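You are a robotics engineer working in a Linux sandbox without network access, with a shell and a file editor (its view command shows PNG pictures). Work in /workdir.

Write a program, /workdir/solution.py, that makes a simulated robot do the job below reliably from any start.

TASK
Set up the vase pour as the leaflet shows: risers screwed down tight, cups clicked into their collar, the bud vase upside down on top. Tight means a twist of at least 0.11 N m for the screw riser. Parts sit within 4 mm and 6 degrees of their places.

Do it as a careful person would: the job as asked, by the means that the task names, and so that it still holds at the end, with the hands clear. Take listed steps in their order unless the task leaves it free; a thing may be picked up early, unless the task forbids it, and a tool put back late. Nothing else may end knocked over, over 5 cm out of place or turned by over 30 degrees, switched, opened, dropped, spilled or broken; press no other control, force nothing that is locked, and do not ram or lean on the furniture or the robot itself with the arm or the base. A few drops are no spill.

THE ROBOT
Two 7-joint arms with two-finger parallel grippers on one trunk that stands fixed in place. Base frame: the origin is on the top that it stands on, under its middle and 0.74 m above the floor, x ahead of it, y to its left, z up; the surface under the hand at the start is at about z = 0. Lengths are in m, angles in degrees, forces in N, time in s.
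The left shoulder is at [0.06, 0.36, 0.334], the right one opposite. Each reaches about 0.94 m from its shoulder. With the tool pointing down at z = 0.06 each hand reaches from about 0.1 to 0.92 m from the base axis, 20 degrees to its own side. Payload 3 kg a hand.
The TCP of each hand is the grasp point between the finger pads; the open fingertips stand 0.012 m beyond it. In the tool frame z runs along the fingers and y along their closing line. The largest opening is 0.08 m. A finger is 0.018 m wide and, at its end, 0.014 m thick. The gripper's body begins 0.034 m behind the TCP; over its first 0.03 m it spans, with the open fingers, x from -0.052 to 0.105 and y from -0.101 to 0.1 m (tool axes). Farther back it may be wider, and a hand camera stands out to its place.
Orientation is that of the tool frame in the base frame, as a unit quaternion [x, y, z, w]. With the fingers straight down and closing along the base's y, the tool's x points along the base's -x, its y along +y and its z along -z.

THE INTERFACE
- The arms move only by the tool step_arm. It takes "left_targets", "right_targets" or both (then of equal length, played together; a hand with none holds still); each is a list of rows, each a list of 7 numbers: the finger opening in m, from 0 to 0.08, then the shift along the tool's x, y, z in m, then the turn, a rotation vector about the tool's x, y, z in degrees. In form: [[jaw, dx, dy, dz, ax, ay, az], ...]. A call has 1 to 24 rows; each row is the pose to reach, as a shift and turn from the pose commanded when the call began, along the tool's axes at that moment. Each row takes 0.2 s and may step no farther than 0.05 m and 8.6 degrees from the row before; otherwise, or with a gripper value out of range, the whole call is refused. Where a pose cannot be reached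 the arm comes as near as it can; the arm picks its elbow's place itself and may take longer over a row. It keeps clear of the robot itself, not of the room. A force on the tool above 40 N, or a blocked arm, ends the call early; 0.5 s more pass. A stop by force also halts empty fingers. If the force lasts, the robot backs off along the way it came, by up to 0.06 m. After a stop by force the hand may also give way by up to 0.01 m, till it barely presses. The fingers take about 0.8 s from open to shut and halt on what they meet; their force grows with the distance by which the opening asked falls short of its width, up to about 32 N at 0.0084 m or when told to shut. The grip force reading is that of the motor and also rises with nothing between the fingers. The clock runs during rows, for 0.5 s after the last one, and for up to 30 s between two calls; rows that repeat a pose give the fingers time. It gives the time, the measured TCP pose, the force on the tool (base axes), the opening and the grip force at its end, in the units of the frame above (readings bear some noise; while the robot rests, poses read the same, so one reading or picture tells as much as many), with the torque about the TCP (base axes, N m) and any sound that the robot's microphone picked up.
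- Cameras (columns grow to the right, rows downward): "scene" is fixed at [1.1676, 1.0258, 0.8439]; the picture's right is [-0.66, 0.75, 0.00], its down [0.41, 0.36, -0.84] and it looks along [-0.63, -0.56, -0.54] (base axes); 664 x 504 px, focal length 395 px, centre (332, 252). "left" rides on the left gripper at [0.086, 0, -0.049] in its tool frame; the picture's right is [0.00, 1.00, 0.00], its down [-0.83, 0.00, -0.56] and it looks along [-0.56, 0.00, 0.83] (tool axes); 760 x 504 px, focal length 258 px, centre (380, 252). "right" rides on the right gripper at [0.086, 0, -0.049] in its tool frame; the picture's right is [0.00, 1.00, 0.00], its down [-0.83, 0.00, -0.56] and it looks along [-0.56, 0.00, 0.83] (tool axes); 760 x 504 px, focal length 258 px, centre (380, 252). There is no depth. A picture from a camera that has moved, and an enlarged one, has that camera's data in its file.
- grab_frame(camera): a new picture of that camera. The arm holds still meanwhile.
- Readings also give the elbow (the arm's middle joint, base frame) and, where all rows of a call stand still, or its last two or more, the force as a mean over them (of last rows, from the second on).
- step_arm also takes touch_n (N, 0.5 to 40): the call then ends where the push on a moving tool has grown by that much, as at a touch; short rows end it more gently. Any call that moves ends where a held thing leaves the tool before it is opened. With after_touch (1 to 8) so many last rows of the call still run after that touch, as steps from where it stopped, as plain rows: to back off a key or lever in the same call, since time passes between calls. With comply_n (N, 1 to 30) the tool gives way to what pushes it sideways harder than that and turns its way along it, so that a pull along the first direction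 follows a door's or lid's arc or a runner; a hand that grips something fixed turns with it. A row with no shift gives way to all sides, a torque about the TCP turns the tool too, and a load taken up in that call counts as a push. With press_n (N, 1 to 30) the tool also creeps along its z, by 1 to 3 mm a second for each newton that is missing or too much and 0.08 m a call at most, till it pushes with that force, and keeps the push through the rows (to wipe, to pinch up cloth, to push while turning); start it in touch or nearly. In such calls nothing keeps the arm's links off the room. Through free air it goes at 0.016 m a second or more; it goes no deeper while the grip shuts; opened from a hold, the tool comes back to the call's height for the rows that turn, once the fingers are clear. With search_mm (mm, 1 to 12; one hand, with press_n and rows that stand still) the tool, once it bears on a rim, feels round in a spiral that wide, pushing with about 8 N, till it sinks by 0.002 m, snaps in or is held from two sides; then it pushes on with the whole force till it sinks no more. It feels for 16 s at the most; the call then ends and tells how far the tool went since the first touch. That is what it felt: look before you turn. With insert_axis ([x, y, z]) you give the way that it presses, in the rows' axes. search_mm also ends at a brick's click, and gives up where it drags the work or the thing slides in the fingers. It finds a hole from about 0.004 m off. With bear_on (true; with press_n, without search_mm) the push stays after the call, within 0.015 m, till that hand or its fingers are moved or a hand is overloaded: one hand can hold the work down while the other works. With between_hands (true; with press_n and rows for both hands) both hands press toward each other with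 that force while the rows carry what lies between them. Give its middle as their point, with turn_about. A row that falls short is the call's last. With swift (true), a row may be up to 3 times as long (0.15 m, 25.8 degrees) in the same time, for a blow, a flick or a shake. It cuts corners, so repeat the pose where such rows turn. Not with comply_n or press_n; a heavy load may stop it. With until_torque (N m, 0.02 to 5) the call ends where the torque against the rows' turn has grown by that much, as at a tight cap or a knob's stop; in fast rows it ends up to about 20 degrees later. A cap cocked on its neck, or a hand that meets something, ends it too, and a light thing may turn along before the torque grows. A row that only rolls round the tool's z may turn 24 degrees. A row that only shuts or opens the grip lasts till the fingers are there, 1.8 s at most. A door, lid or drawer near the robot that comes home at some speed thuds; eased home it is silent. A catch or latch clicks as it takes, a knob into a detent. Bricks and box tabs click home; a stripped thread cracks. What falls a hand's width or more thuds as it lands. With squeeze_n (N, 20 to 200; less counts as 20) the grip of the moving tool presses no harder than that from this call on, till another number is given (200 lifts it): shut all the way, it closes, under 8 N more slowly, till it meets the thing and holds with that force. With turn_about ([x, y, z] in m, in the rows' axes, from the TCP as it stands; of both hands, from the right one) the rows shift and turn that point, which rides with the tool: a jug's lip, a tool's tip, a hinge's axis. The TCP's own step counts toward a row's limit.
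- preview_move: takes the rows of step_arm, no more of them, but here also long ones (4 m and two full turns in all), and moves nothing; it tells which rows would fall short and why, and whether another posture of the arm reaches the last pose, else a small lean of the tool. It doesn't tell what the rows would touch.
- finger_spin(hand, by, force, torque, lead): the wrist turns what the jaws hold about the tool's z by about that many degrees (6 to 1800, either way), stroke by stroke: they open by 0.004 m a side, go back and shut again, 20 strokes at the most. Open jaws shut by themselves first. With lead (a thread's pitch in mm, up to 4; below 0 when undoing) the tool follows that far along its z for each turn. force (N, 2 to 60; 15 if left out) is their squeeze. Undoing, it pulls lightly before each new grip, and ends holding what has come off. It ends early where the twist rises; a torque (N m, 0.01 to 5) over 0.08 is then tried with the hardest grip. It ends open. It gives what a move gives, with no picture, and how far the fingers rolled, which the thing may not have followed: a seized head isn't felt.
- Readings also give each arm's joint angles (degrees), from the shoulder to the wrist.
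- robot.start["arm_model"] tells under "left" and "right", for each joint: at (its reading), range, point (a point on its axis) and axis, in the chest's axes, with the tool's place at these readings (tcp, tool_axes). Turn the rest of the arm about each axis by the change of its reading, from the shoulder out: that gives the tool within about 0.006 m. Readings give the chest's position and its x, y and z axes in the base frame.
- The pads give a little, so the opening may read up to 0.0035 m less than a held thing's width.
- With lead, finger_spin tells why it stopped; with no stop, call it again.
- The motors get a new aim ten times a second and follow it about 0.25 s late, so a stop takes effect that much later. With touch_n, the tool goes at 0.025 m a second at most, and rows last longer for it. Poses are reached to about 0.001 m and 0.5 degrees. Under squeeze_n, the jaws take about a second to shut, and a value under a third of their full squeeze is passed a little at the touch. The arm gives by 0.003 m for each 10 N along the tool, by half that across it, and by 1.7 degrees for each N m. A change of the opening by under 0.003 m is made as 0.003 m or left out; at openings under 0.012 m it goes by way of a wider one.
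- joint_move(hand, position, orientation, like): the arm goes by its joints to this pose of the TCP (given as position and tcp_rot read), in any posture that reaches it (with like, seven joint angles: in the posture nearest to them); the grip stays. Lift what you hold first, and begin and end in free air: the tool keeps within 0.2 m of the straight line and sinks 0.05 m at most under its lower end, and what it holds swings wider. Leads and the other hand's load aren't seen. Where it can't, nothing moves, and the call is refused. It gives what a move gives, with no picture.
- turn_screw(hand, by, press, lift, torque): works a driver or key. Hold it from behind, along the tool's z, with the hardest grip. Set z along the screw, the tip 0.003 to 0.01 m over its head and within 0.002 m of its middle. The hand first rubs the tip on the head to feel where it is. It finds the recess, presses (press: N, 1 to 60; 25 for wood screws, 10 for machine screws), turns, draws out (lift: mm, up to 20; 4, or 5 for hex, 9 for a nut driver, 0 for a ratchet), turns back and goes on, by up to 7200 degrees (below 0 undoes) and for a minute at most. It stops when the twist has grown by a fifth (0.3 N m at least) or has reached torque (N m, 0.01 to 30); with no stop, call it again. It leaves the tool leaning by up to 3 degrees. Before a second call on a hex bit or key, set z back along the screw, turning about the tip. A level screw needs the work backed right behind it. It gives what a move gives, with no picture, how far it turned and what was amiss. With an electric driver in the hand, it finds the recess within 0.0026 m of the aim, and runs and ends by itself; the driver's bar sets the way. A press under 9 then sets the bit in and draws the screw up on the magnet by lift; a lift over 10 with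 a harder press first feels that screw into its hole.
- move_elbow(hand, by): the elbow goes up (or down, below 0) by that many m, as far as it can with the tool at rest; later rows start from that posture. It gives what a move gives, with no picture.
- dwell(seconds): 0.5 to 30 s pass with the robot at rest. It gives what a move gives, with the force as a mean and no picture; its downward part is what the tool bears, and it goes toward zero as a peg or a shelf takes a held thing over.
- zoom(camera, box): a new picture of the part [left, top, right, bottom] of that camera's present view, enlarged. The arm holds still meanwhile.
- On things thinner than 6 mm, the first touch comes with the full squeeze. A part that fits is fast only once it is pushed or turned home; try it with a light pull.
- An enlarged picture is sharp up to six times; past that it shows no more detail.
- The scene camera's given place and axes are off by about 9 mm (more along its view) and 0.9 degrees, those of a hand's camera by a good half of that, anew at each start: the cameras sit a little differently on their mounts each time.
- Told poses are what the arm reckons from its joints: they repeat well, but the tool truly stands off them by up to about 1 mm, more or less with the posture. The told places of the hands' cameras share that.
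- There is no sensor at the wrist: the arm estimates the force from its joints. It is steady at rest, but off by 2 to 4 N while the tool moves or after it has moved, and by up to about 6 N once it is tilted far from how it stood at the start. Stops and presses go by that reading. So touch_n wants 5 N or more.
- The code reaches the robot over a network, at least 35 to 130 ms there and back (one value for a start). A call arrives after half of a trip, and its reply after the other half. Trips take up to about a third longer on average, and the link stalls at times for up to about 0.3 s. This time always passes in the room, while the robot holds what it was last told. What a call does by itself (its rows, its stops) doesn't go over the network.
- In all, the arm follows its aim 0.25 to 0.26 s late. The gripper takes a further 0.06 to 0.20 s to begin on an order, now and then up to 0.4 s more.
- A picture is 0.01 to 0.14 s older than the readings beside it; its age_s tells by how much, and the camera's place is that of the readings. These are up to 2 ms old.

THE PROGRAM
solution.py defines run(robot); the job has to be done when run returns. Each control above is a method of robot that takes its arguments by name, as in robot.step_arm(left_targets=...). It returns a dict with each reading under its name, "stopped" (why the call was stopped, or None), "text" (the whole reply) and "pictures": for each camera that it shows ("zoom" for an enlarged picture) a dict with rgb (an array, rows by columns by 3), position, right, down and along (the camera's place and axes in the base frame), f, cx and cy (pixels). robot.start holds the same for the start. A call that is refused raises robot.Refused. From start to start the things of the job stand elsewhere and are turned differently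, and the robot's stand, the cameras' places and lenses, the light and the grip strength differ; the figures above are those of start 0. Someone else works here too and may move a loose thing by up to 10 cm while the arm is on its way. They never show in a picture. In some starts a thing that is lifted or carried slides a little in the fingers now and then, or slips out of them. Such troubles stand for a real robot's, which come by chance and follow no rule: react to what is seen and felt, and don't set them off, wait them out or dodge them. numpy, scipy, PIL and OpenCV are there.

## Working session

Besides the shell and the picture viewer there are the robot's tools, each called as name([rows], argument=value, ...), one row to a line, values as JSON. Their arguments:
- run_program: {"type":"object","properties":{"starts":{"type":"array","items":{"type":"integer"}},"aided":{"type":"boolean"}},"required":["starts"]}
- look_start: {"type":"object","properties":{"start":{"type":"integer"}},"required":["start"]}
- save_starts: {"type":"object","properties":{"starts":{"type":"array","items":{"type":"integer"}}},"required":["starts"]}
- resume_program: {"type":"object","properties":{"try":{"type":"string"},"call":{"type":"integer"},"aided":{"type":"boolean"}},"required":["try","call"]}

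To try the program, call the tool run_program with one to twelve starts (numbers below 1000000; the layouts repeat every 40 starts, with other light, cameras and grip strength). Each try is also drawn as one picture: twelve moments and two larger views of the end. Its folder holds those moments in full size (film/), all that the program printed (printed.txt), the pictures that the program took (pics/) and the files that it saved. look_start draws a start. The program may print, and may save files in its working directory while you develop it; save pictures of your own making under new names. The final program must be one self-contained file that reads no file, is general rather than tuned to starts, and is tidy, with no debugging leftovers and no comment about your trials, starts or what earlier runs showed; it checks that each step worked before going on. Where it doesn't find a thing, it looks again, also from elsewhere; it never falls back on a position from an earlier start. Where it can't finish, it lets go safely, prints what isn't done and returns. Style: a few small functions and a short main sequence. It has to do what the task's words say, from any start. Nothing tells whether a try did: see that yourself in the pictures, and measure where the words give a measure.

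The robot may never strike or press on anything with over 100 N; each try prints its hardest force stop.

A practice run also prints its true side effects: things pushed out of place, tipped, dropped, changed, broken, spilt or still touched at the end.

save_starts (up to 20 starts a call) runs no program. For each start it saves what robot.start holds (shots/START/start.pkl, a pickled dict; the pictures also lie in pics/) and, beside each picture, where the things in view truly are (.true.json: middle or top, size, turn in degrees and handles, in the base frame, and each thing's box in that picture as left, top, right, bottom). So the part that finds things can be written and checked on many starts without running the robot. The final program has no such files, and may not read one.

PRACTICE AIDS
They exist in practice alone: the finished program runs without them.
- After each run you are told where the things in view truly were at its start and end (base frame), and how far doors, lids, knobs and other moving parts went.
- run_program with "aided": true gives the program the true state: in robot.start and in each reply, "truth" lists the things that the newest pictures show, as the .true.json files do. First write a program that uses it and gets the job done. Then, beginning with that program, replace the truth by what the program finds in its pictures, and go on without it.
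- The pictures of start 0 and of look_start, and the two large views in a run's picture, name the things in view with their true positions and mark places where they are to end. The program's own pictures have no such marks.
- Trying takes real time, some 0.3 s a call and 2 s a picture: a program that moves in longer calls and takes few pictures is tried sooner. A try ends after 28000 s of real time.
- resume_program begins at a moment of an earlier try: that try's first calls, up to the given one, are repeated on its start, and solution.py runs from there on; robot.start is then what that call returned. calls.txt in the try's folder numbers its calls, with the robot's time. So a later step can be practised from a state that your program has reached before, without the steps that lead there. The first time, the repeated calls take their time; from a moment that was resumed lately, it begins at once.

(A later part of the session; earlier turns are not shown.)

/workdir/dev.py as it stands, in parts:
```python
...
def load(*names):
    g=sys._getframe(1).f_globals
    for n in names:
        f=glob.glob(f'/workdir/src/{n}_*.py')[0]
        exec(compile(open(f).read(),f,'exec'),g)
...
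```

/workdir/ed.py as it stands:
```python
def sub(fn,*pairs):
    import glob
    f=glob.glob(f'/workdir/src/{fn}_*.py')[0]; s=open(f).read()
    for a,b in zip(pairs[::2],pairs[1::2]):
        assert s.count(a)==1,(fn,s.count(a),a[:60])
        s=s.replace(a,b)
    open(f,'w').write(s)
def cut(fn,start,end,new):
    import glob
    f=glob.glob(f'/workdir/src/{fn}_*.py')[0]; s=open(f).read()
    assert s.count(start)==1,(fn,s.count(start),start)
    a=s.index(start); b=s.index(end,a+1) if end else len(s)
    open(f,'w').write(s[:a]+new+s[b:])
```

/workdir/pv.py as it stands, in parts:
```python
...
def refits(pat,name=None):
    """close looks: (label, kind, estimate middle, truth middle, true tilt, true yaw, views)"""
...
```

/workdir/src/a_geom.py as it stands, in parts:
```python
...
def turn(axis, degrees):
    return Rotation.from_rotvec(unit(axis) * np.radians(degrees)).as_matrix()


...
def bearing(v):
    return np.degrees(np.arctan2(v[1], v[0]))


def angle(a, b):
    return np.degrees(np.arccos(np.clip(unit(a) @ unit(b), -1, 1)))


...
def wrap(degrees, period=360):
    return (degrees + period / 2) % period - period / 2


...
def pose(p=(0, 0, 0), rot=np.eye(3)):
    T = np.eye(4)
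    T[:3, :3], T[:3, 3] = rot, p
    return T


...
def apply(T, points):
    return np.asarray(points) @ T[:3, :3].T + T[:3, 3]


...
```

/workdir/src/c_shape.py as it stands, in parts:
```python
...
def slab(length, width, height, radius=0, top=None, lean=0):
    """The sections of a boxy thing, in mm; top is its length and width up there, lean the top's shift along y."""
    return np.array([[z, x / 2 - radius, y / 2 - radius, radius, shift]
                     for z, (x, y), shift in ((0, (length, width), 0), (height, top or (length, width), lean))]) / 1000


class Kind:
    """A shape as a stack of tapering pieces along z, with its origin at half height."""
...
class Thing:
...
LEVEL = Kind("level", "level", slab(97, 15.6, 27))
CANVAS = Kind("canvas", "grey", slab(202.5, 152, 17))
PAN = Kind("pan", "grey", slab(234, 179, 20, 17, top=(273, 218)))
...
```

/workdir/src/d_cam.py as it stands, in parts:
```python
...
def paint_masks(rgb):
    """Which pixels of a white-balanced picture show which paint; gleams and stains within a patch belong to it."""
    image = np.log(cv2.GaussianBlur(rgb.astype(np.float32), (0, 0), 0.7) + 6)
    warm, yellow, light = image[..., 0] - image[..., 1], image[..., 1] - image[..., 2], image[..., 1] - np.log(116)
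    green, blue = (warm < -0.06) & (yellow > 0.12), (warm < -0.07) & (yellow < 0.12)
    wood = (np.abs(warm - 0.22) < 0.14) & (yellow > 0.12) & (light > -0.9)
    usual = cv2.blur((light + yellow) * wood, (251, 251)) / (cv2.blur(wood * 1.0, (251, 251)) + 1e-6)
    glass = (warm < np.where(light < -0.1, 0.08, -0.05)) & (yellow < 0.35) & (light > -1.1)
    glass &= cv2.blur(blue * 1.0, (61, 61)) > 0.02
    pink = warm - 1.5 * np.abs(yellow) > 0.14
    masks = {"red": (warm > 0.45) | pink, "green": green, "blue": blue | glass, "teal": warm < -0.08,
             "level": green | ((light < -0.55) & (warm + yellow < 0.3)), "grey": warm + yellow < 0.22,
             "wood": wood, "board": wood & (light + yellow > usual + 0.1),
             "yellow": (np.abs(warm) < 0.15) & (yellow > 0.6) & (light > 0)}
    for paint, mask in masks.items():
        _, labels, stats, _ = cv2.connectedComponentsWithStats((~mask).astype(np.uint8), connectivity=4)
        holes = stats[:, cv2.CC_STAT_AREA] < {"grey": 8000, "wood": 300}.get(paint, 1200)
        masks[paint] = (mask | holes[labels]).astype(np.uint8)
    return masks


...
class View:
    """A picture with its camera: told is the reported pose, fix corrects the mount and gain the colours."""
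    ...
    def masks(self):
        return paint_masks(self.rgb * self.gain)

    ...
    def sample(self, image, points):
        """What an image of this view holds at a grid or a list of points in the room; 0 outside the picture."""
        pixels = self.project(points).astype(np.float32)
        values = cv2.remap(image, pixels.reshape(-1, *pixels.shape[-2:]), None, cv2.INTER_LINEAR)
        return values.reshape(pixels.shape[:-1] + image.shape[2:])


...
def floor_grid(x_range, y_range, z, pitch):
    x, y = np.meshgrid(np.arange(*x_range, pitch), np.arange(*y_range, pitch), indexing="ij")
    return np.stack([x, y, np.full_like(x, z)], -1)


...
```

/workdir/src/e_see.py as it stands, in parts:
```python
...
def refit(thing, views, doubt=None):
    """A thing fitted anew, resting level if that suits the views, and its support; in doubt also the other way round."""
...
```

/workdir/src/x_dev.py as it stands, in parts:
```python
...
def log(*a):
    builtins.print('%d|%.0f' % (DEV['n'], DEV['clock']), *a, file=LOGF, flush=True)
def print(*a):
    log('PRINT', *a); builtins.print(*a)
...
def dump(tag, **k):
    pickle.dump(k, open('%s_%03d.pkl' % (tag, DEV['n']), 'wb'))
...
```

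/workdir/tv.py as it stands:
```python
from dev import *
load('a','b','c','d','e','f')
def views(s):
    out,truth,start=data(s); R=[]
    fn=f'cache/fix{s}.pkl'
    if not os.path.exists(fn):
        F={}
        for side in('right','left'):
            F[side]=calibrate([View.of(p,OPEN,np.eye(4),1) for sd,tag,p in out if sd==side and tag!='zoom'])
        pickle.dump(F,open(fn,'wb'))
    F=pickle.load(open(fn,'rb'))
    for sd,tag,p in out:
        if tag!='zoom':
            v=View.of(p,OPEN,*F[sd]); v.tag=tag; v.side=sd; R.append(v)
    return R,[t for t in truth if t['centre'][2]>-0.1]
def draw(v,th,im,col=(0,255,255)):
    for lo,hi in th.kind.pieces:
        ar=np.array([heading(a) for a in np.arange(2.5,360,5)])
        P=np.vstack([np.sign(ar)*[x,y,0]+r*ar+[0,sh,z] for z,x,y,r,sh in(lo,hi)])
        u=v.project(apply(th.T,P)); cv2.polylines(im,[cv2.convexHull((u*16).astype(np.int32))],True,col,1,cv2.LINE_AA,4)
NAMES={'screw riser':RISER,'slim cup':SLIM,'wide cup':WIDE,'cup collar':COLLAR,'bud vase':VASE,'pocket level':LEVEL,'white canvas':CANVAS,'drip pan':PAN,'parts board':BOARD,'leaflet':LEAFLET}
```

View /workdir/m.png

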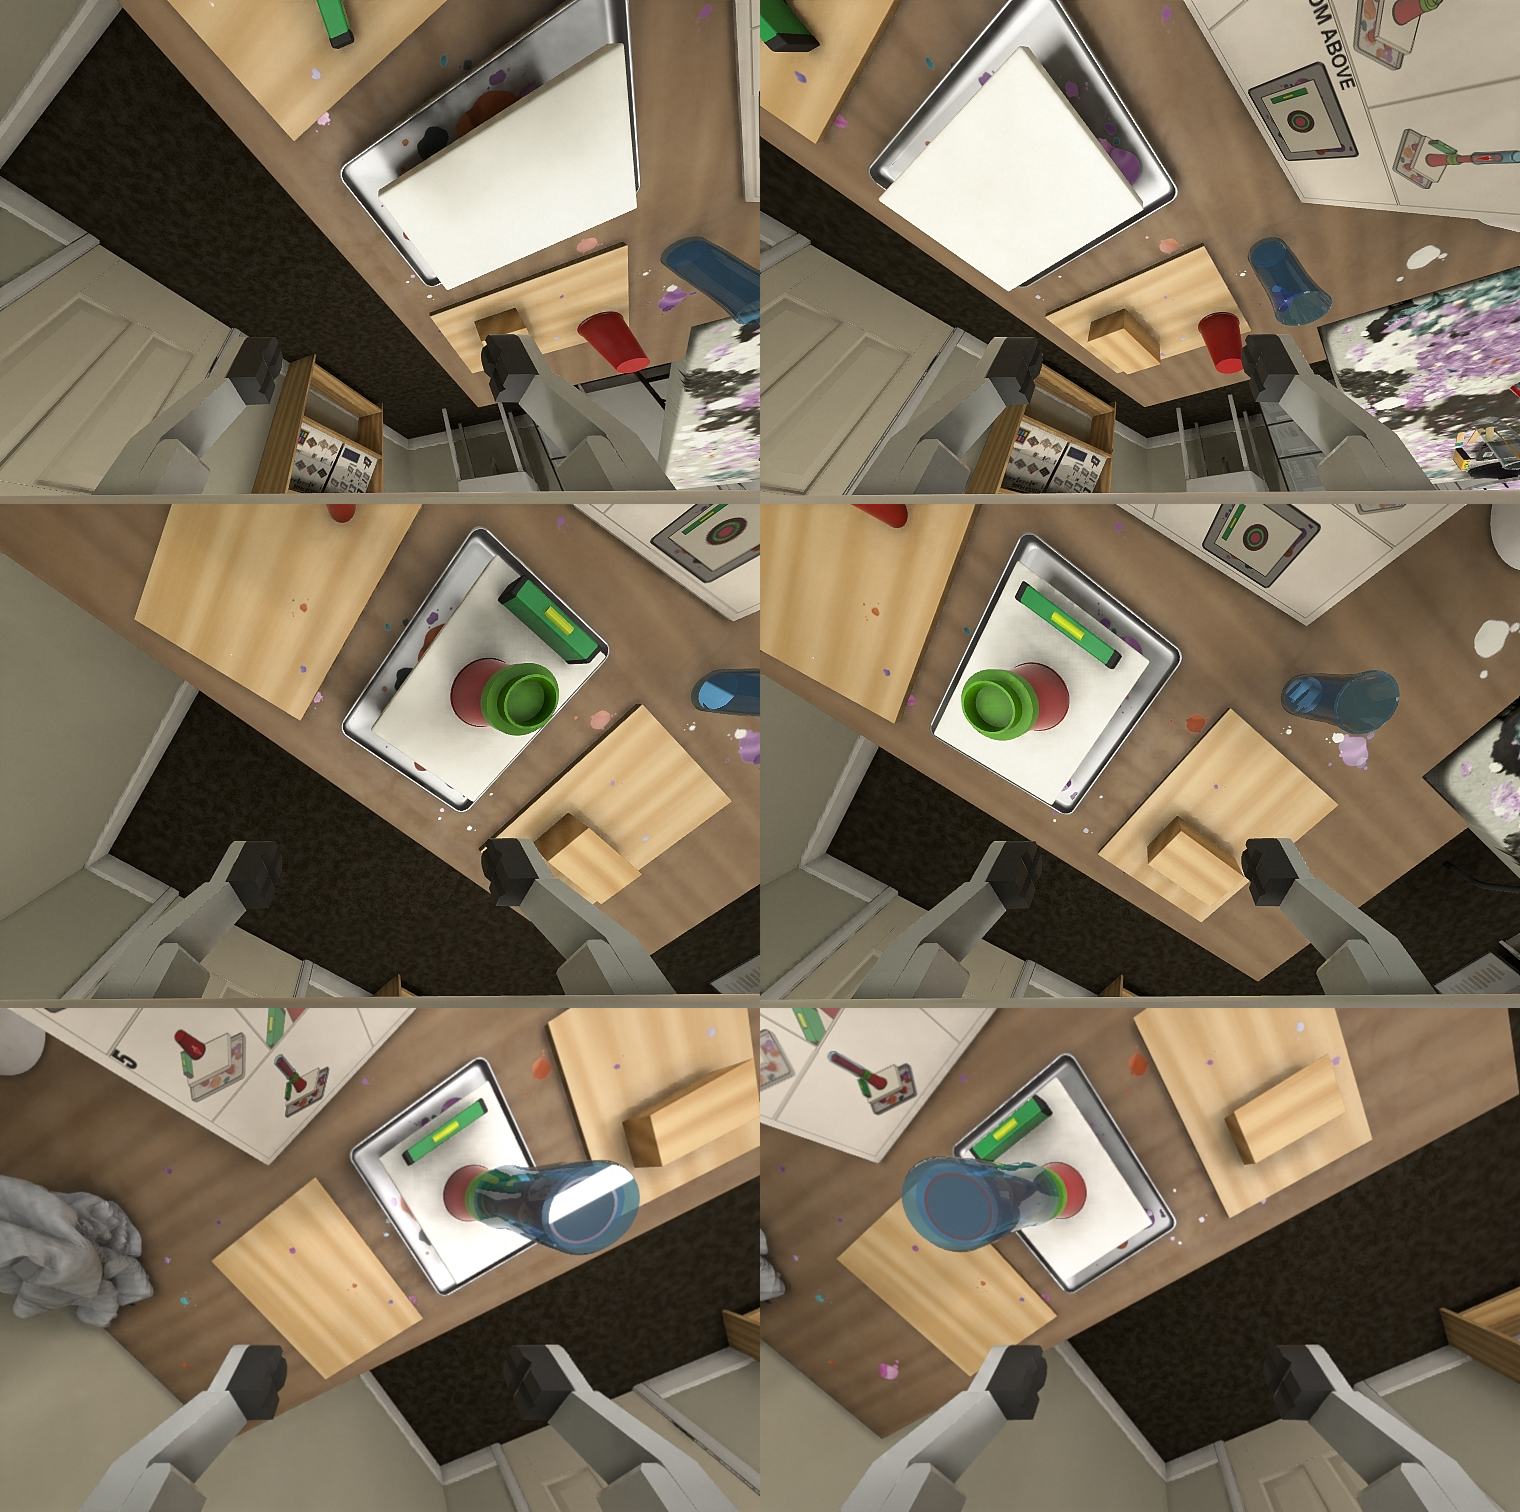

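```bash
cd /workdir && cat dev.py | head -40; cat tv.py | sed -n '/def draw/,$p'; cat > t33.py <<'E'
from pv import *
R=refits('02*','canvas')+refits('019*','canvas')+refits('017*','canvas')
pickle.dump([{**r,'kind':None,'views':[(v.rgb,v.told,v.f,v.middle,v.jaw,v.fix,v.gain) for v in r['views']]} for r in R],open('cache/canv.pkl','wb'))
for r in R:
    L=[]
    for v in r['views']:
        im=np.log(cv2.GaussianBlur((v.rgb*v.gain).astype(np.float32),(0,0),0.7)+6)[...,1]-np.log(116)
        p=apply(pose(r['truth'],turn(Z,r['tyaw'])),floor_grid((-.09,.091),(-.065,.066),0.0085,0.01))
        L.append(np.percentile(v.sample(im.astype(np.float32),p),[3,50,97]).round(2).tolist())
    print(r['label'],r['truth'].round(3),r['ttilt'],((r['est']-r['truth'])*1000).round(1),r['sup'],L)
E
python3 t33.py
```

```text
import pickle,glob,time,sys,os
def load(*names):
    g=sys._getframe(1).f_globals
    for n in names:
        f=glob.glob(f'/workdir/src/{n}_*.py')[0]
        exec(compile(open(f).read(),f,'exec'),g)
def data(s):
    f=sorted(glob.glob(f'/workdir/runs/*_start{s}/views.pkl'))[-1]
    return pickle.load(open(f,'rb'))
def draw(v,th,im,col=(0,255,255)):
    for lo,hi in th.kind.pieces:
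        ar=np.array([heading(a) for a in np.arange(2.5,360,5)])
        P=np.vstack([np.sign(ar)*[x,y,0]+r*ar+[0,sh,z] for z,x,y,r,sh in(lo,hi)])
        u=v.project(apply(th.T,P)); cv2.polylines(im,[cv2.convexHull((u*16).astype(np.int32))],True,col,1,cv2.LINE_AA,4)
NAMES={'screw riser':RISER,'slim cup':SLIM,'wide cup':WIDE,'cup collar':COLLAR,'bud vase':VASE,'pocket level':LEVEL,'white canvas':CANVAS,'drip pan':PAN,'parts board':BOARD,'leaflet':LEAFLET}
020_start12:70 [0.591 0.313 0.045] 0.0 [0.5 1.  1.5] 0.91 [[0.55, 0.63, 0.71], [-0.88, 0.71, 0.75]]
020_start12:109 [0.591 0.313 0.045] 0.0 [-0.3  0.8  2.9] 0.86 [[0.7, 0.77, 0.8], [0.71, 0.75, 0.78]]
021_start12:69 [0.591 0.313 0.045] 0.0 [0.8 0.7 1.5] 0.92 [[0.66, 0.72, 0.75], [0.55, 0.63, 0.71]]
021_start12:107 [0.591 0.313 0.045] 0.0 [0.1 0.9 2.3] 0.86 [[0.67, 0.69, 0.71], [0.64, 0.71, 0.74]]
022_start0:75 [0.583 0.303 0.045] 0.0 [0.4 0.6 0.3] 0.93 [[0.61, 0.67, 0.74], [0.28, 0.71, 0.72]]
022_start0:92 [0.583 0.303 0.045] 0.0 [-0.1  1.4  0.8] 0.88 [[0.68, 0.76, 0.78], [0.78, 0.78, 0.78]]
022_start0:102 [0.583 0.303 0.045] 0.0 [-0.1  1.1  0.1] 0.94 [[0.74, 0.78, 0.78], [0.78, 0.78, 0.78]]
022_start0:274 [0.583 0.303 0.045] 0.0 [0.2 0.9 0.3] 0.92 [[0.61, 0.68, 0.73], [0.3, 0.74, 0.75]]
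022_start0:291 [0.583 0.303 0.045] 0.0 [-0.5  1.2  1.5] 0.87 [[0.69, 0.77, 0.78], [0.78, 0.78, 0.78]]
022_start0:301 [0.583 0.303 0.045] 0.0 [-0.2  1.1  0.1] 0.95 [[0.74, 0.78, 0.78], [0.65, 0.7, 0.71]]
022_start0:324 [0.583 0.303 0.045] 0.0 [-0.5  1.2  0.8] 0.86 [[0.73, 0.78, 0.78], [0.71, 0.72, 0.73]]
022_start0:334 [0.583 0.303 0.045] 0.0 [-0.3  1.2  0.1] 0.94 [[0.74, 0.78, 0.78], [0.63, 0.68, 0.7]]
022_start0:351 [0.583 0.303 0.045] 0.0 [0.4 0.9 0.1] 0.93 [[0.67, 0.73, 0.78], [0.37, 0.71, 0.72]]
022_start0:372 [0.583 0.303 0.045] 0.0 [-0.6  1.1  0.8] 0.86 [[0.63, 0.71, 0.74], [0.68, 0.69, 0.7]]
022_start0:382 [0.583 0.303 0.045] 0.0 [-0.2  0.9  0.2] 0.95 [[0.74, 0.78, 0.78], [0.72, 0.77, 0.78]]
022_start0:399 [0.583 0.303 0.045] 0.0 [0.4 1.  0.1] 0.93 [[0.64, 0.71, 0.76], [0.27, 0.78, 0.78]]
022_start0:412 [0.583 0.303 0.045] 0.0 [-0.4  1.   0.5] 0.95 [[0.74, 0.78, 0.78], [0.72, 0.77, 0.78]]
022_start0:429 [0.583 0.303 0.045] 0.0 [0.5 1.  0.2] 0.93 [[0.59, 0.66, 0.72], [0.27, 0.7, 0.71]]
022_start0:446 [0.583 0.303 0.045] 0.0 [-0.6  1.1  1. ] 0.86 [[0.66, 0.73, 0.76], [0.73, 0.74, 0.75]]
022_start0:461 [0.583 0.303 0.045] 0.0 [-0.3  1.1  0.3] 0.94 [[0.71, 0.75, 0.76], [0.74, 0.78, 0.78]]
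022_start0:478 [0.583 0.303 0.045] 0.0 [0.3 1.2 0.2] 0.93 [[0.6, 0.66, 0.72], [0.23, 0.67, 0.68]]
022_start0:495 [0.583 0.303 0.045] 0.0 [-0.3  1.1  1.1] 0.87 [[0.58, 0.66, 0.69], [0.74, 0.75, 0.75]]
022_start0:516 [0.583 0.303 0.045] 0.0 [0.5 1.  0.3] 0.93 [[0.59, 0.65, 0.71], [0.42, 0.71, 0.72]]
022_start0:533 [0.583 0.303 0.045] 0.0 [-0.5  1.1  1. ] 0.86 [[0.57, 0.65, 0.68], [0.7, 0.71, 0.72]]
022_start0:543 [0.583 0.303 0.045] 0.0 [-0.2  1.2  0.3] 0.95 [[0.76, 0.78, 0.78], [0.67, 0.73, 0.74]]
022_start0:564 [0.583 0.303 0.045] 0.0 [0.4 1.1 0.2] 0.93 [[0.58, 0.64, 0.7], [0.65, 0.78, 0.78]]
022_start0:581 [0.583 0.303 0.045] 0.0 [-0.5  1.2  1.2] 0.86 [[0.62, 0.7, 0.73], [0.75, 0.76, 0.77]]
022_start0:591 [0.583 0.303 0.045] 0.0 [-0.3  1.2  0.1] 0.94 [[0.71, 0.76, 0.77], [0.75, 0.78, 0.78]]
022_start0:614 [0.583 0.303 0.045] 0.0 [-0.3  1.2  0.8] 0.86 [[0.65, 0.72, 0.76], [0.73, 0.74, 0.74]]
022_start0:624 [0.583 0.303 0.045] 0.0 [-0.3  1.1  0.2] 0.95 [[0.68, 0.72, 0.73], [0.71, 0.76, 0.77]]
022_start0:641 [0.583 0.303 0.045] 0.0 [0.3 1.  0.2] 0.93 [[0.59, 0.66, 0.72], [0.34, 0.76, 0.77]]
022_start1:215 [0.497 0.344 0.045] 0.0 [ 0.4 -0.6 -0.4] 0.96 [[0.64, 0.73, 0.78], [0.39, 0.61, 0.76]]
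022_start1:250 [0.49  0.342 0.045] 0.0 [ 0.4  0.  -0.1] 0.92 [[0.78, 0.89, 0.93], [0.65, 0.72, 0.74]]
022_start1:260 [0.49  0.342 0.045] 0.0 [ 0.9 -0.2 -0.6] 0.96 [[0.63, 0.69, 0.74], [0.4, 0.62, 0.7]]
022_start1:300 [0.489 0.34  0.045] 0.0 [ 1.4 -0.3  0.3] 0.87 [[0.65, 0.78, 0.82], [0.74, 0.75, 0.77]]
022_start1:311 [0.489 0.34  0.045] 0.0 [ 0.9 -0.9 -0.4] 0.96 [[0.62, 0.73, 0.76], [0.48, 0.62, 0.72]]
022_start1:347 [0.489 0.34  0.045] 0.0 [ 1.3 -0.6  0.4] 0.87 [[0.66, 0.79, 0.83], [0.79, 0.81, 0.82]]
022_start1:358 [0.489 0.34  0.045] 0.0 [ 1.1 -0.6 -0.5] 0.98 [[0.58, 0.65, 0.72], [0.4, 0.63, 0.76]]
022_start1:381 [0.489 0.34  0.045] 0.0 [ 1.  -0.3 -0.2] 0.96 [[0.64, 0.72, 0.77], [0.5, 0.58, 0.72]]
022_start1:392 [0.489 0.34  0.045] 0.0 [ 1.  -0.3 -0.4] 0.96 [[0.67, 0.71, 0.79], [0.42, 0.63, 0.71]]
022_start1:415 [0.489 0.34  0.045] 0.0 [ 1.  -0.3  0.1] 0.95 [[0.66, 0.74, 0.79], [0.49, 0.57, 0.71]]
022_start1:426 [0.489 0.34  0.045] 0.0 [ 0.9 -0.8 -0.6] 0.96 [[0.69, 0.79, 0.82], [0.42, 0.56, 0.66]]
022_start1:465 [0.457 0.026 0.057] 0.0 [ 8.  -6.3  8.2] 0.32 [[0.0, 0.0, 0.83], [0.0, 0.78, 0.8]]
022_start1:473 [0.457 0.026 0.057] 0.0 [ 28.3  38.1 -39.7] 0.39 [[0.0, 0.6, 0.71], [0.0, 0.77, 0.81]]
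022_start1:506 [0.461 0.072 0.056] 19.0 [ 23.5  -9.4 -33.9] 0.24 [[0.0, 0.75, 0.81], [0.77, 0.84, 0.86]]
022_start1:514 [0.461 0.072 0.056] 19.0 [-62.2 -61.3 -21.3] 0.47 [[-1.16, 0.58, 0.78], [-0.95, 0.86, 0.92]]
022_start1:548 [0.461 0.072 0.056] 19.0 [-64.1 -62.3 -23.4] 0.37 [[0.67, 0.73, 0.77], [0.72, 0.74, 0.75]]
022_start1:557 [0.461 0.072 0.056] 19.0 [-271.9  -12.   -59.1] 0.39 [[-0.01, 0.0, 0.88], [0.0, 0.0, 0.82]]
022_start12:274 [0.591 0.313 0.045] 0.0 [0.4 0.9 1.8] 0.92 [[0.63, 0.7, 0.78], [-0.95, 0.69, 0.74]]
022_start12:323 [0.591 0.313 0.045] 0.0 [0.5 0.5 1. ] 0.98 [[0.68, 0.74, 0.8], [0.48, 0.62, 0.69]]
022_start12:353 [0.591 0.313 0.045] 0.0 [0.4 1.  1.7] 0.92 [[0.61, 0.69, 0.76], [-0.92, 0.75, 0.78]]
022_start12:364 [0.591 0.313 0.045] 0.0 [0.4 0.6 0.8] 0.98 [[0.64, 0.69, 0.73], [0.61, 0.74, 0.79]]
022_start12:395 [0.591 0.313 0.045] 0.0 [-0.1  0.9  2.8] 0.85 [[0.65, 0.71, 0.75], [0.72, 0.76, 0.79]]
022_start12:406 [0.591 0.313 0.045] 0.0 [0.2 0.7 0.7] 0.96 [[0.67, 0.74, 0.78], [0.59, 0.67, 0.72]]
022_start12:437 [0.591 0.313 0.045] 0.0 [-0.2  1.2  2.6] 0.86 [[0.59, 0.65, 0.69], [0.77, 0.8, 0.83]]
022_start12:449 [0.591 0.313 0.045] 0.0 [0.2 0.7 0.8] 0.98 [[0.66, 0.72, 0.77], [0.45, 0.59, 0.65]]
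022_start12:472 [0.591 0.313 0.045] 0.0 [0.1 0.9 1.5] 0.93 [[0.8, 0.82, 0.85], [0.7, 0.72, 0.77]]
022_start12:484 [0.591 0.313 0.045] 0.0 [0.2 0.8 0.7] 0.98 [[0.56, 0.6, 0.64], [0.66, 0.76, 0.82]]
022_start12:507 [0.591 0.313 0.045] 0.0 [0.  1.4 1.6] 0.93 [[0.66, 0.68, 0.71], [0.71, 0.73, 0.77]]
022_start12:518 [0.591 0.313 0.045] 0.0 [0.1 0.4 0.8] 0.96 [[0.68, 0.75, 0.8], [0.62, 0.7, 0.74]]
022_start12:548 [0.591 0.313 0.045] 0.0 [0.6 0.9 1.6] 0.92 [[0.61, 0.69, 0.76], [-0.82, 0.76, 0.81]]
022_start12:558 [0.591 0.313 0.045] 0.0 [0.1 0.7 0.8] 0.98 [[0.58, 0.65, 0.7], [0.49, 0.63, 0.7]]
022_start12:588 [0.591 0.313 0.045] 0.0 [0.5 1.  1.7] 0.91 [[0.54, 0.62, 0.69], [-0.88, 0.7, 0.75]]
022_start12:599 [0.591 0.313 0.045] 0.0 [0.4 0.4 1. ] 0.98 [[0.7, 0.75, 0.79], [0.58, 0.7, 0.75]]
022_start12:630 [0.591 0.313 0.045] 0.0 [-0.2  1.1  2.8] 0.86 [[0.61, 0.67, 0.71], [0.63, 0.66, 0.69]]
022_start12:641 [0.591 0.313 0.045] 0.0 [0.2 0.6 0.7] 0.95 [[0.68, 0.74, 0.79], [0.67, 0.75, 0.79]]
022_start2:273 [0.634 0.35  0.045] 0.0 [-1.   0.5 -0.5] 0.98 [[0.6, 0.65, 0.67], [0.36, 0.54, 0.65]]
022_start2:308 [0.626 0.343 0.045] 0.0 [-1.5  0.8  3.6] 0.87 [[0.66, 0.7, 0.72], [0.7, 0.72, 0.73]]
022_start2:319 [0.626 0.343 0.045] 0.0 [-0.9  0.6 -0.5] 0.98 [[0.59, 0.65, 0.67], [0.5, 0.6, 0.64]]
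022_start2:346 [0.62  0.341 0.045] 0.0 [-0.9  0.5 -0.1] 0.9 [[0.3, 0.73, 0.73], [0.72, 0.73, 0.73]]
022_start2:356 [0.62  0.341 0.045] 0.0 [-1.4  0.4 -0.5] 0.98 [[0.69, 0.72, 0.73], [0.63, 0.73, 0.73]]
022_start2:390 [0.603 0.334 0.048] 12.0 [-1.7  1.   0.5] 0.93 [[0.57, 0.62, 0.7], [-0.87, 0.69, 0.71]]
022_start2:401 [0.603 0.334 0.048] 12.0 [-1.4  0.9 -0.5] 0.98 [[0.59, 0.64, 0.67], [0.5, 0.67, 0.73]]
022_start2:430 [0.599 0.337 0.048] 12.0 [-0.7  1.1  0.4] 0.92 [[0.51, 0.56, 0.65], [-0.81, 0.73, 0.73]]
022_start2:439 [0.599 0.337 0.048] 12.0 [-0.4  1.  -0.5] 0.97 [[0.63, 0.66, 0.69], [0.63, 0.73, 0.73]]
022_start2:471 [0.596 0.34  0.048] 12.0 [-1.6  1.2  2. ] 0.92 [[0.55, 0.62, 0.65], [0.64, 0.66, 0.68]]
022_start2:482 [0.596 0.34  0.048] 12.0 [-1.4  0.5 -0.8] 0.97 [[0.65, 0.7, 0.73], [0.56, 0.66, 0.7]]
022_start3:129 [0.625 0.354 0.045] 0.0 [0.5 0.2 2. ] 0.76 [[0.6, 0.6, 0.6], [0.6, 0.6, 0.6]]
022_start3:235 [0.625 0.354 0.045] 0.0 [1.5 0.1 0.9] 0.86 [[0.58, 0.6, 0.6], [-0.87, 0.6, 0.6]]
022_start3:328 [0.625 0.354 0.045] 0.0 [1.7 0.  0.2] 0.99 [[0.6, 0.6, 0.6], [0.48, 0.6, 0.6]]
022_start3:362 [0.617 0.349 0.045] 0.0 [ 1.5 -0.2  0.7] 0.85 [[0.6, 0.6, 0.6], [-0.83, 0.6, 0.6]]
022_start3:371 [0.617 0.349 0.045] 0.0 [ 1.4 -0.1  0. ] 0.97 [[0.6, 0.6, 0.6], [0.5, 0.6, 0.6]]
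022_start3:404 [0.617 0.349 0.045] 0.0 [ 0.7 -0.5  1.9] 0.8 [[0.6, 0.6, 0.6], [0.59, 0.6, 0.6]]
022_start3:415 [0.617 0.349 0.045] 0.0 [ 1.6 -0.9  0. ] 0.96 [[0.58, 0.6, 0.6], [0.51, 0.6, 0.6]]
022_start3:448 [0.617 0.349 0.045] 0.0 [ 0.8 -0.3  4.2] 0.85 [[0.6, 0.6, 0.6], [0.59, 0.6, 0.6]]
022_start3:460 [0.617 0.349 0.045] 0.0 [ 1.6 -0.2 -0.1] 0.98 [[0.6, 0.6, 0.6], [0.54, 0.6, 0.6]]
022_start3:485 [0.617 0.349 0.045] 0.0 [ 2.3  0.1 -0.3] 0.9 [[0.6, 0.6, 0.6], [0.6, 0.6, 0.6]]
022_start3:495 [0.617 0.349 0.045] 0.0 [ 1.7 -0.2 -0.1] 0.97 [[0.59, 0.6, 0.6], [0.55, 0.6, 0.6]]
022_start3:520 [0.617 0.349 0.045] 0.0 [2.1 0.3 0. ] 0.89 [[0.59, 0.6, 0.6], [0.6, 0.6, 0.6]]
022_start3:531 [0.617 0.349 0.045] 0.0 [ 1.6 -0.8  0. ] 0.96 [[0.57, 0.6, 0.6], [0.51, 0.6, 0.6]]
022_start3:561 [0.617 0.349 0.045] 0.0 [ 1.4 -0.2  0.8] 0.85 [[0.6, 0.6, 0.6], [-0.85, 0.6, 0.6]]
022_start3:572 [0.617 0.349 0.045] 0.0 [ 1.5 -0.8  0.1] 0.98 [[0.6, 0.6, 0.6], [0.52, 0.6, 0.6]]
022_start3:602 [0.617 0.349 0.045] 0.0 [ 1.6 -0.7  0.9] 0.85 [[0.59, 0.6, 0.6], [-0.81, 0.6, 0.6]]
022_start3:611 [0.617 0.349 0.045] 0.0 [ 1.6 -0.2 -0.2] 0.97 [[0.6, 0.6, 0.6], [0.56, 0.6, 0.6]]
022_start3:644 [0.617 0.349 0.045] 0.0 [ 1.1 -0.3  3.8] 0.85 [[0.6, 0.6, 0.6], [0.6, 0.6, 0.6]]
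022_start3:655 [0.617 0.349 0.045] 0.0 [ 1.4 -0.5  0. ] 0.95 [[0.54, 0.6, 0.6], [0.49, 0.6, 0.6]]
022_start4:252 [0.639 0.385 0.045] 0.0 [0.  2.5 1.7] 0.87 [[0.55, 0.63, 0.72], [0.76, 0.78, 0.8]]
022_start5:224 [0.585 0.31  0.045] 0.0 [ 0.7 -0.1  0.9] 0.9 [[0.45, 0.58, 0.63], [-1.07, 0.71, 0.75]]
022_start5:272 [0.585 0.31  0.045] 0.0 [ 0.7 -0.3  0. ] 0.98 [[0.53, 0.65, 0.71], [0.34, 0.56, 0.62]]
022_start5:307 [0.581 0.306 0.045] 0.0 [0.4 0.  3.3] 0.88 [[0.57, 0.68, 0.75], [0.64, 0.67, 0.7]]
022_start5:318 [0.581 0.306 0.045] 0.0 [ 1.  -0.9  0.2] 0.96 [[0.51, 0.66, 0.7], [0.44, 0.52, 0.58]]
022_start5:356 [0.573 0.293 0.045] 0.0 [-0.6 -0.7  2. ] 0.84 [[0.6, 0.7, 0.79], [0.62, 0.66, 0.7]]
022_start5:367 [0.573 0.293 0.045] 0.0 [ 0.2 -1.3 -0.1] 0.98 [[0.47, 0.61, 0.66], [0.3, 0.53, 0.6]]
022_start5:394 [0.57  0.289 0.045] 0.0 [0.2 0.  0.4] 0.92 [[0.58, 0.72, 0.76], [0.65, 0.75, 0.8]]
022_start5:405 [0.57  0.289 0.045] 0.0 [ 1.  -0.5 -0.1] 0.94 [[0.56, 0.73, 0.78], [0.43, 0.5, 0.58]]
022_start5:438 [0.544 0.27  0.05 ] 15.0 [ 0.7 -0.7  1. ] 0.82 [[-0.1, 0.61, 0.64], [0.61, 0.69, 0.73]]
022_start5:448 [0.544 0.27  0.05 ] 15.0 [ 1.1 -0.9  0.9] 0.96 [[0.49, 0.55, 0.65], [0.29, 0.54, 0.67]]
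022_start5:485 [0.544 0.27  0.05 ] 15.0 [ 0.8 -1.   0.9] 0.96 [[0.44, 0.6, 0.65], [-0.09, 0.56, 0.65]]
022_start6:249 [0.646 0.263 0.045] 0.0 [ 0.9 -0.7 -0.9] 0.98 [[0.69, 0.75, 0.79], [0.47, 0.67, 0.73]]
022_start6:283 [0.646 0.269 0.045] 0.0 [ 1.5 -1.1  0.6] 0.88 [[0.48, 0.61, 0.72], [-1.01, 0.75, 0.77]]
022_start6:293 [0.646 0.269 0.045] 0.0 [ 1.3 -0.3 -1.4] 0.98 [[0.6, 0.64, 0.71], [0.52, 0.72, 0.82]]
022_start6:328 [0.64  0.26  0.045] 0.0 [ 0.2 -0.1  2.8] 0.82 [[0.76, 0.8, 0.81], [-0.92, 0.79, 0.81]]
022_start6:339 [0.64  0.26  0.045] 0.0 [ 1.7 -1.  -0.7] 0.96 [[0.66, 0.74, 0.76], [0.53, 0.64, 0.7]]
022_start6:375 [0.637 0.253 0.045] 0.0 [0.  0.  3.3] 0.84 [[0.77, 0.82, 0.82], [-1.05, 0.68, 0.7]]
022_start6:386 [0.637 0.253 0.045] 0.0 [ 1.3 -0.4 -1.2] 0.96 [[0.68, 0.74, 0.78], [0.45, 0.62, 0.68]]
022_start6:413 [0.631 0.25  0.048] 11.0 [-0.1 -0.8  0.3] 0.92 [[0.66, 0.7, 0.72], [-1.0, 0.66, 0.69]]
022_start6:426 [0.631 0.25  0.048] 11.0 [ 1.   0.2 -0.3] 0.98 [[0.69, 0.72, 0.79], [0.5, 0.68, 0.82]]
022_start6:452 [0.62  0.246 0.047] 14.0 [ 0.1 -1.  -0.6] 0.93 [[0.75, 0.78, 0.79], [-0.83, 0.79, 0.82]]
022_start6:463 [0.62  0.246 0.047] 14.0 [ 1.2 -1.5 -0.6] 0.95 [[0.64, 0.74, 0.77], [0.14, 0.57, 0.63]]
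022_start6:497 [0.618 0.246 0.046] 14.0 [ 1.1 -1.4 -1. ] 0.9 [[0.55, 0.68, 0.77], [-1.04, 0.7, 0.73]]
022_start6:507 [0.618 0.246 0.046] 14.0 [ 1.9 -0.5 -0.7] 0.98 [[0.66, 0.75, 0.79], [0.29, 0.51, 0.58]]
022_start6:540 [0.617 0.246 0.046] 15.0 [ 0.6 -1.6 -1.4] 0.9 [[0.5, 0.63, 0.71], [-1.02, 0.73, 0.76]]
022_start6:550 [0.617 0.246 0.046] 15.0 [ 1.  -0.2 -1. ] 0.98 [[0.66, 0.71, 0.78], [0.45, 0.6, 0.75]]
022_start6:585 [0.616 0.246 0.046] 15.0 [ 0.4 -0.5 -0.3] 0.89 [[0.62, 0.71, 0.74], [-0.98, 0.74, 0.77]]
022_start6:596 [0.616 0.246 0.046] 15.0 [ 1.2 -1.3 -0.7] 0.94 [[0.69, 0.79, 0.82], [0.16, 0.62, 0.67]]
023_start1:222 [0.497 0.344 0.045] 0.0 [ 0.6 -0.2 -0.7] 0.96 [[0.63, 0.7, 0.75], [0.39, 0.62, 0.76]]
023_start1:285 [0.467 0.032 0.061] 4.0 [ 3.3 -3.3  2.4] 0.35 [[0.0, 0.84, 0.94], [0.0, 0.82, 0.84]]
023_start1:293 [0.467 0.032 0.061] 4.0 [ 20.   29.8 -29. ] 0.3 [[0.0, 0.61, 0.73], [0.0, 0.83, 0.86]]
023_start1:326 [0.468 0.041 0.061] 4.0 [ 18.4  20.6 -37.6] 0.31 [[0.65, 0.69, 0.73], [0.79, 0.81, 0.82]]
023_start1:335 [0.468 0.041 0.061] 4.0 [-279.1   18.7  -64.7] 0.39 [[0.0, 0.0, 0.87], [0.0, 0.0, 0.8]]
023_start1:367 [0.468 0.041 0.061] 4.0 [-281.2   19.3  -59.7] 0.38 [[0.0, 0.85, 0.9], [0.0, 0.0, 0.85]]
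023_start1:384 [0.468 0.041 0.061] 4.0 [-281.1   19.5  -51.2] 0.77 [[0.0, 0.73, 0.82], [0.66, 0.73, 0.75]]
023_start1:392 [0.468 0.041 0.061] 4.0 [-279.3   19.4  -64. ] 0.39 [[0.0, 0.0, 0.74], [0.0, 0.0, 0.83]]
023_start1:408 [0.468 0.041 0.061] 4.0 [-280.4   19.8  -50.5] 0.78 [[0.0, 0.76, 0.85], [0.65, 0.72, 0.74]]
023_start1:432 [0.468 0.041 0.061] 4.0 [-279.8   20.7  -48.5] 0.5 [[0.61, 0.64, 0.69], [0.79, 0.81, 0.82]]
023_start1:441 [0.468 0.041 0.061] 4.0 [-279.4   19.4  -64.3] 0.39 [[0.0, 0.0, 0.91], [0.0, 0.0, 0.83]]
023_start2:279 [0.634 0.35  0.045] 0.0 [-1.2  0.8 -0.4] 0.99 [[0.66, 0.71, 0.73], [0.41, 0.59, 0.7]]
023_start2:325 [0.634 0.309 0.047] 8.0 [-0.6 -0.4  2.6] 0.9 [[0.49, 0.6, 0.68], [-0.81, 0.73, 0.73]]
023_start2:334 [0.634 0.309 0.047] 8.0 [-1.  -0.3  0.4] 0.99 [[0.57, 0.61, 0.66], [-0.29, 0.68, 0.73]]
023_start2:378 [0.569 0.056 0.057] 0.0 [-3.2 -1.5  0.9] 0.38 [[0.56, 0.72, 0.74], [0.74, 0.75, 0.76]]
023_start2:418 [0.569 0.054 0.057] 0.0 [-4.  -2.6  1.7] 0.37 [[0.59, 0.75, 0.77], [0.76, 0.77, 0.78]]
023_start2:458 [0.567 0.055 0.057] 0.0 [-2.8 -1.4  0.2] 0.38 [[0.52, 0.7, 0.71], [0.7, 0.71, 0.73]]
023_start2:583 [0.567 0.055 0.057] 0.0 [-5.2 -4.7  7. ] 0.25 [[-1.15, 0.51, 0.73], [-1.15, 0.65, 0.73]]
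023_start2:629 [0.567 0.055 0.057] 0.0 [-4.9 -4.9  6.7] 0.25 [[-1.12, 0.53, 0.73], [-1.19, 0.62, 0.73]]
023_start2:725 [0.567 0.055 0.057] 0.0 [-5.6  1.   6.8] 0.21 [[-1.1, 0.33, 0.73], [-1.18, 0.62, 0.73]]
023_start2:742 [0.567 0.055 0.057] 0.0 [-1.4  2.4  1.9] 0.13 [[-1.15, 0.48, 0.69], [-1.09, 0.5, 0.73]]
023_start2:752 [0.567 0.055 0.057] 0.0 [-57.5   4.2 -26.4] 0.56 [[-0.56, 0.54, 0.73], [-1.21, 0.63, 0.73]]
023_start2:776 [0.567 0.055 0.057] 0.0 [-60.1   1.  -37.9] 0.39 [[-1.03, 0.54, 0.73], [-1.09, 0.5, 0.73]]
023_start2:786 [0.567 0.055 0.057] 0.0 [-57.6   4.2 -26.2] 0.58 [[-0.6, 0.51, 0.73], [-1.23, 0.61, 0.73]]
023_start2:801 [0.567 0.055 0.057] 0.0 [-61.    2.3 -32.7] 0.42 [[-1.21, 0.25, 0.7], [-1.2, 0.6, 0.73]]
023_start2:824 [0.567 0.055 0.057] 0.0 [-310.9   78.5  -44.4] 0.45 [[-1.04, 0.56, 0.73], [-1.2, 0.43, 0.69]]
023_start2:834 [0.567 0.055 0.057] 0.0 [-34.   31.  -29.9] 0.48 [[-0.58, 0.53, 0.73], [-1.27, 0.56, 0.72]]
023_start2:849 [0.567 0.055 0.057] 0.0 [-38.  30. -40.] 0.42 [[-1.16, 0.39, 0.73], [-1.07, 0.7, 0.73]]
023_start2:865 [0.567 0.055 0.057] 0.0 [-311.8   78.5  -45.7] 0.67 [[-0.57, 0.55, 0.73], [-1.14, 0.65, 0.73]]
023_start2:880 [0.567 0.055 0.057] 0.0 [-311.3   79.   -45.2] 0.49 [[-1.1, 0.39, 0.73], [-1.14, 0.64, 0.73]]
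023_start2:897 [0.567 0.055 0.057] 0.0 [-310.9   78.8  -44.3] 0.45 [[-1.06, 0.54, 0.73], [-1.13, 0.48, 0.73]]
023_start2:913 [0.567 0.055 0.057] 0.0 [-34.5  30.9 -29. ] 0.49 [[-0.57, 0.52, 0.73], [-1.25, 0.6, 0.73]]
023_start2:928 [0.567 0.055 0.057] 0.0 [-37.8  29.8 -40.3] 0.43 [[-1.04, 0.45, 0.73], [-1.23, 0.56, 0.7]]
023_start2:945 [0.567 0.055 0.057] 0.0 [-310.9   78.7  -44.6] 0.45 [[-0.97, 0.61, 0.73], [-1.11, 0.47, 0.73]]
023_start2:968 [0.567 0.055 0.057] 0.0 [-60.4   1.7 -32. ] 0.38 [[-1.16, 0.38, 0.73], [-1.2, 0.61, 0.73]]
023_start2:985 [0.567 0.055 0.057] 0.0 [-310.9   78.8  -44.2] 0.45 [[-1.07, 0.53, 0.73], [-1.14, 0.47, 0.73]]
023_start2:995 [0.567 0.055 0.057] 0.0 [-57.3   4.4 -26.2] 0.56 [[-0.59, 0.51, 0.73], [-1.2, 0.62, 0.73]]
023_start2:1017 [0.567 0.055 0.057] 0.0 [-60.9   1.9 -33. ] 0.41 [[-1.1, 0.36, 0.73], [-1.22, 0.59, 0.73]]
023_start2:1034 [0.567 0.055 0.057] 0.0 [-310.9   78.8  -44. ] 0.45 [[-1.04, 0.55, 0.73], [-1.1, 0.49, 0.73]]
023_start2:1044 [0.567 0.055 0.057] 0.0 [-57.5   4.2 -26.3] 0.58 [[-0.7, 0.41, 0.68], [-1.21, 0.6, 0.73]]
023_start2:1068 [0.567 0.055 0.057] 0.0 [-60.1   1.  -37.8] 0.39 [[-1.12, 0.5, 0.71], [-1.12, 0.47, 0.73]]
023_start2:1078 [0.567 0.055 0.057] 0.0 [-57.3   4.2 -26.1] 0.57 [[-0.55, 0.56, 0.73], [-1.2, 0.61, 0.73]]
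023_start2:1093 [0.567 0.055 0.057] 0.0 [-61.5   2.  -33.5] 0.42 [[-1.21, 0.29, 0.71], [-1.2, 0.58, 0.73]]
023_start7:66 [0.633 0.35  0.045] 0.0 [1.5 0.1 0.2] 0.79 [[0.57, 0.63, 0.74], [-0.77, 0.82, 0.83]]
023_start7:269 [0.633 0.35  0.045] 0.0 [ 1.6 -0.2  0.3] 0.77 [[0.6, 0.66, 0.77], [-0.92, 0.69, 0.7]]
023_start7:297 [0.633 0.35  0.045] 0.0 [1.7 0.8 4. ] 0.82 [[0.78, 0.83, 0.83], [0.7, 0.71, 0.73]]
023_start7:352 [0.633 0.35  0.045] 0.0 [ 1.8  0.  -0.2] 0.98 [[0.64, 0.7, 0.76], [0.45, 0.59, 0.69]]
023_start7:393 [0.633 0.35  0.045] 0.0 [ 1.7  0.1 -0.4] 0.96 [[0.67, 0.71, 0.79], [0.59, 0.73, 0.79]]
023_start7:451 [0.631 0.348 0.045] 0.0 [1.1 0.4 3.8] 0.82 [[0.69, 0.73, 0.75], [0.69, 0.7, 0.72]]
023_start7:462 [0.631 0.348 0.045] 0.0 [ 1.1 -0.5 -0.2] 0.97 [[0.71, 0.81, 0.83], [0.59, 0.66, 0.7]]
023_start7:506 [0.592 0.06  0.057] 0.0 [-9.8 -4.2  6.8] 0.46 [[0.67, 0.77, 0.79], [0.68, 0.72, 0.74]]
023_start7:540 [0.591 0.059 0.057] 0.0 [-12.5   0.2   6.9] 0.24 [[0.73, 0.8, 0.83], [0.46, 0.82, 0.83]]
023_start7:551 [0.591 0.059 0.057] 0.0 [-310.1  142.3  -23.4] 0.36 [[0.0, 0.0, 0.83], [0.0, 0.0, 0.01]]
023_start7:581 [0.591 0.059 0.057] 0.0 [-306.4  142.4  -28. ] 0.33 [[-0.79, 0.21, 0.83], [0.0, 0.0, 0.78]]
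023_start7:611 [0.591 0.059 0.057] 0.0 [-309.5  136.9  -53.5] 0.39 [[0.0, 0.0, 0.0], [0.0, 0.0, 0.0]]
023_start7:641 [0.591 0.059 0.057] 0.0 [-311.   139.8  -45.1] 0.39 [[0.0, 0.0, 0.74], [0.0, 0.0, 0.0]]
023_start7:671 [0.591 0.059 0.057] 0.0 [-309.7  135.7  -55.7] 0.42 [[0.0, 0.0, 0.0], [0.0, 0.0, 0.0]]
023_start9:302 [0.635 0.353 0.045] 0.0 [-0.3  0.8 -1.8] 0.98 [[0.67, 0.73, 0.76], [0.45, 0.6, 0.7]]
023_start9:330 [0.635 0.353 0.045] 0.0 [-0.6  1.5  3.8] 0.84 [[0.76, 0.76, 0.76], [0.76, 0.76, 0.76]]
023_start9:341 [0.635 0.353 0.045] 0.0 [-0.5  0.4 -0.9] 0.96 [[0.7, 0.76, 0.76], [0.53, 0.63, 0.69]]
023_start9:382 [0.635 0.353 0.045] 0.0 [ 1.6  2.5 -2.3] 0.91 [[-0.78, 0.75, 0.76], [0.62, 0.76, 0.76]]
023_start9:393 [0.635 0.353 0.045] 0.0 [-0.7  0.8 -1.6] 0.97 [[0.69, 0.76, 0.76], [0.48, 0.58, 0.63]]
023_start9:440 [0.644 0.287 0.043] 16.0 [-5.7  6.8 10.4] 0.41 [[-0.11, 0.64, 0.73], [-0.9, 0.7, 0.73]]
023_start9:451 [0.644 0.287 0.043] 16.0 [-0.8  0.6 -1.3] 0.96 [[0.62, 0.74, 0.76], [-0.34, 0.54, 0.63]]
023_start9:481 [0.644 0.287 0.043] 16.0 [-0.8  0.6 -1.2] 0.98 [[0.65, 0.7, 0.76], [-0.14, 0.61, 0.74]]
023_start9:511 [0.644 0.287 0.043] 16.0 [-0.9  1.3 -1.8] 0.97 [[0.64, 0.76, 0.76], [-0.39, 0.55, 0.61]]
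017_start1:238 [0.497 0.344 0.045] 0.0 [ 0.2 -0.4 -0.1] 0.96 [[0.67, 0.74, 0.81], [0.33, 0.55, 0.7]]
017_start1:282 [0.456 0.022 0.057] 0.0 [-0.9  0.1 -0.5] 0.47 [[0.57, 0.65, 0.8], [0.73, 0.86, 0.88]]
017_start14:288 [0.638 0.252 0.045] 0.0 [-1.5 -1.3 -1. ] 0.98 [[0.63, 0.71, 0.74], [0.48, 0.61, 0.75]]
017_start14:332 [ 0.591 -0.039  0.057] 0.0 [-1.5 -0.7 -0.5] 0.42 [[0.57, 0.66, 0.76], [0.52, 0.7, 0.72]]
```

```bash
cd /workdir && cat > e2.py <<'E'
from ed import *
sub('d','''    pink = warm''','''    brightest = cv2.dilate(light, np.ones((11, 11)))
    pink = warm''',
'''"wood": wood, "board"''','''"white": (warm + yellow < 0.22) & (light > np.maximum(brightest - 0.13, 0.25)),
             "wood": wood, "board"''')
sub('c','''CANVAS = Kind("canvas", "grey", slab(202.5, 152, 17))''','''CANVAS = Kind("canvas", "white", slab(150, 100, 17, top=(202, 151.5)))  # Only its top face shows white.''')
E
python3 e2.py; cat > t34.py <<'E'
from pv import *
R=pickle.load(open('cache/canv.pkl','rb')); rng=np.random.default_rng(0); seen={}; E=[]; ims=[]
for r in R:
    key=(r['label'].split(':')[0],tuple(r['truth'].round(3))); onpan=r['truth'][2]>0.054
    if r['ttilt']>5 or np.linalg.norm((r['est']-r['truth'])[:2])>0.06: continue
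    seen[key]=seen.get(key,0)+1
    if seen[key]>(6 if onpan else 1): continue
    views=[View(*v) for v in r['views']]
    T=pose(r['truth']+rng.normal(0,0.002,3)+Z*0.004*onpan,turn(Z,r['tyaw']+rng.normal(0,1)))
    th,s=refit(Thing(CANVAS,T),views); e=(th.middle-r['truth'])*1000
    if onpan: print(r['label'],e.round(1),'tilt %.1f/%.0f'%(angle(th.axis,Z),r['ttilt']),'yaw %.1f'%wrap(bearing(th.T[:3,0])-r['tyaw'],180),'sup %.2f'%s,'old',((r['est']-r['truth'])*1000).round(1))
    else: E.append([*e,s,*(r['est']-r['truth'])*1000])
    if any(r['label'].endswith(a) for a in sys.argv[1:]):
        for v in views:
            im=v.rgb.copy(); im[v.masks['white']>0]=im[v.masks['white']>0]*[1,0.6,0.6]; draw(v,th,im); ims.append(im)
E=np.array(E); print(len(E),'mean',E.mean(0).round(2),'sd',E.std(0).round(2),'min sup',E[:,3].min())
if ims: Image.fromarray(np.vstack([np.hstack(ims[i:i+2]) for i in range(0,len(ims),2)])).save('m.png')
E
python3 t34.py start2:378 start7:506 start1:285
```

```text
022_start1:465 [ 0.8 -0.3 -0.8] tilt 0.0/0 yaw -0.1 sup 0.88 old [ 8.  -6.3  8.2]
022_start1:473 [ 1.1  0.5 -1.6] tilt 0.0/0 yaw -0.1 sup 0.92 old [ 28.3  38.1 -39.7]
023_start1:285 [-0.  -0.4 -0.6] tilt 3.7/4 yaw -0.3 sup 0.87 old [ 3.3 -3.3  2.4]
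023_start1:293 [ 0.3  0.8 -2.4] tilt 3.3/4 yaw -0.5 sup 0.79 old [ 20.   29.8 -29. ]
023_start1:326 [ 0.8  0.6 -0.4] tilt 3.7/4 yaw 0.1 sup 0.85 old [ 18.4  20.6 -37.6]
023_start2:378 [-1.1  0.2 -0.5] tilt 0.0/0 yaw -0.4 sup 0.82 old [-3.2 -1.5  0.9]
023_start2:418 [-1.9 -0.   0.2] tilt 0.0/0 yaw 0.4 sup 0.80 old [-4.  -2.6  1.7]
023_start2:458 [-1.3 -0.1 -0.6] tilt 0.0/0 yaw -0.2 sup 0.85 old [-2.8 -1.4  0.2]
023_start2:583 [-1.7  2.1 -0.3] tilt 0.0/0 yaw -0.1 sup 0.72 old [-5.2 -4.7  7. ]
023_start2:629 [-1.5  2.  -0.4] tilt 0.0/0 yaw -0.1 sup 0.76 old [-4.9 -4.9  6.7]
023_start2:725 [-1.6  2.6 -0.5] tilt 0.0/0 yaw -0.1 sup 0.73 old [-5.6  1.   6.8]
023_start2:742 [-1.2  1.9 -0.5] tilt 0.0/0 yaw 0.0 sup 0.70 old [-1.4  2.4  1.9]
023_start2:752 [-1.3  1.9 -0.8] tilt 0.0/0 yaw 0.1 sup 0.76 old [-57.5   4.2 -26.4]
023_start7:506 [-0.4  0.3  0.1] tilt 0.0/0 yaw -0.3 sup 0.83 old [-9.8 -4.2  6.8]
023_start7:540 [1.6 1.3 0.9] tilt 0.0/0 yaw -0.1 sup 0.90 old [-12.5   0.2   6.9]
017_start1:282 [-0.3  0.5 -1.3] tilt 0.0/0 yaw -0.3 sup 0.95 old [-0.9  0.1 -0.5]
017_start14:332 [-0.5 -0.4 -1.9] tilt 0.0/0 yaw -0.4 sup 0.90 old [-1.5 -0.7 -0.5]
28 mean [ 0.21  0.34 -0.84  0.95  0.24  0.15  0.88] sd [0.9  0.65 1.   0.02 0.85 0.74 1.49] min sup 0.8880470450875658
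```

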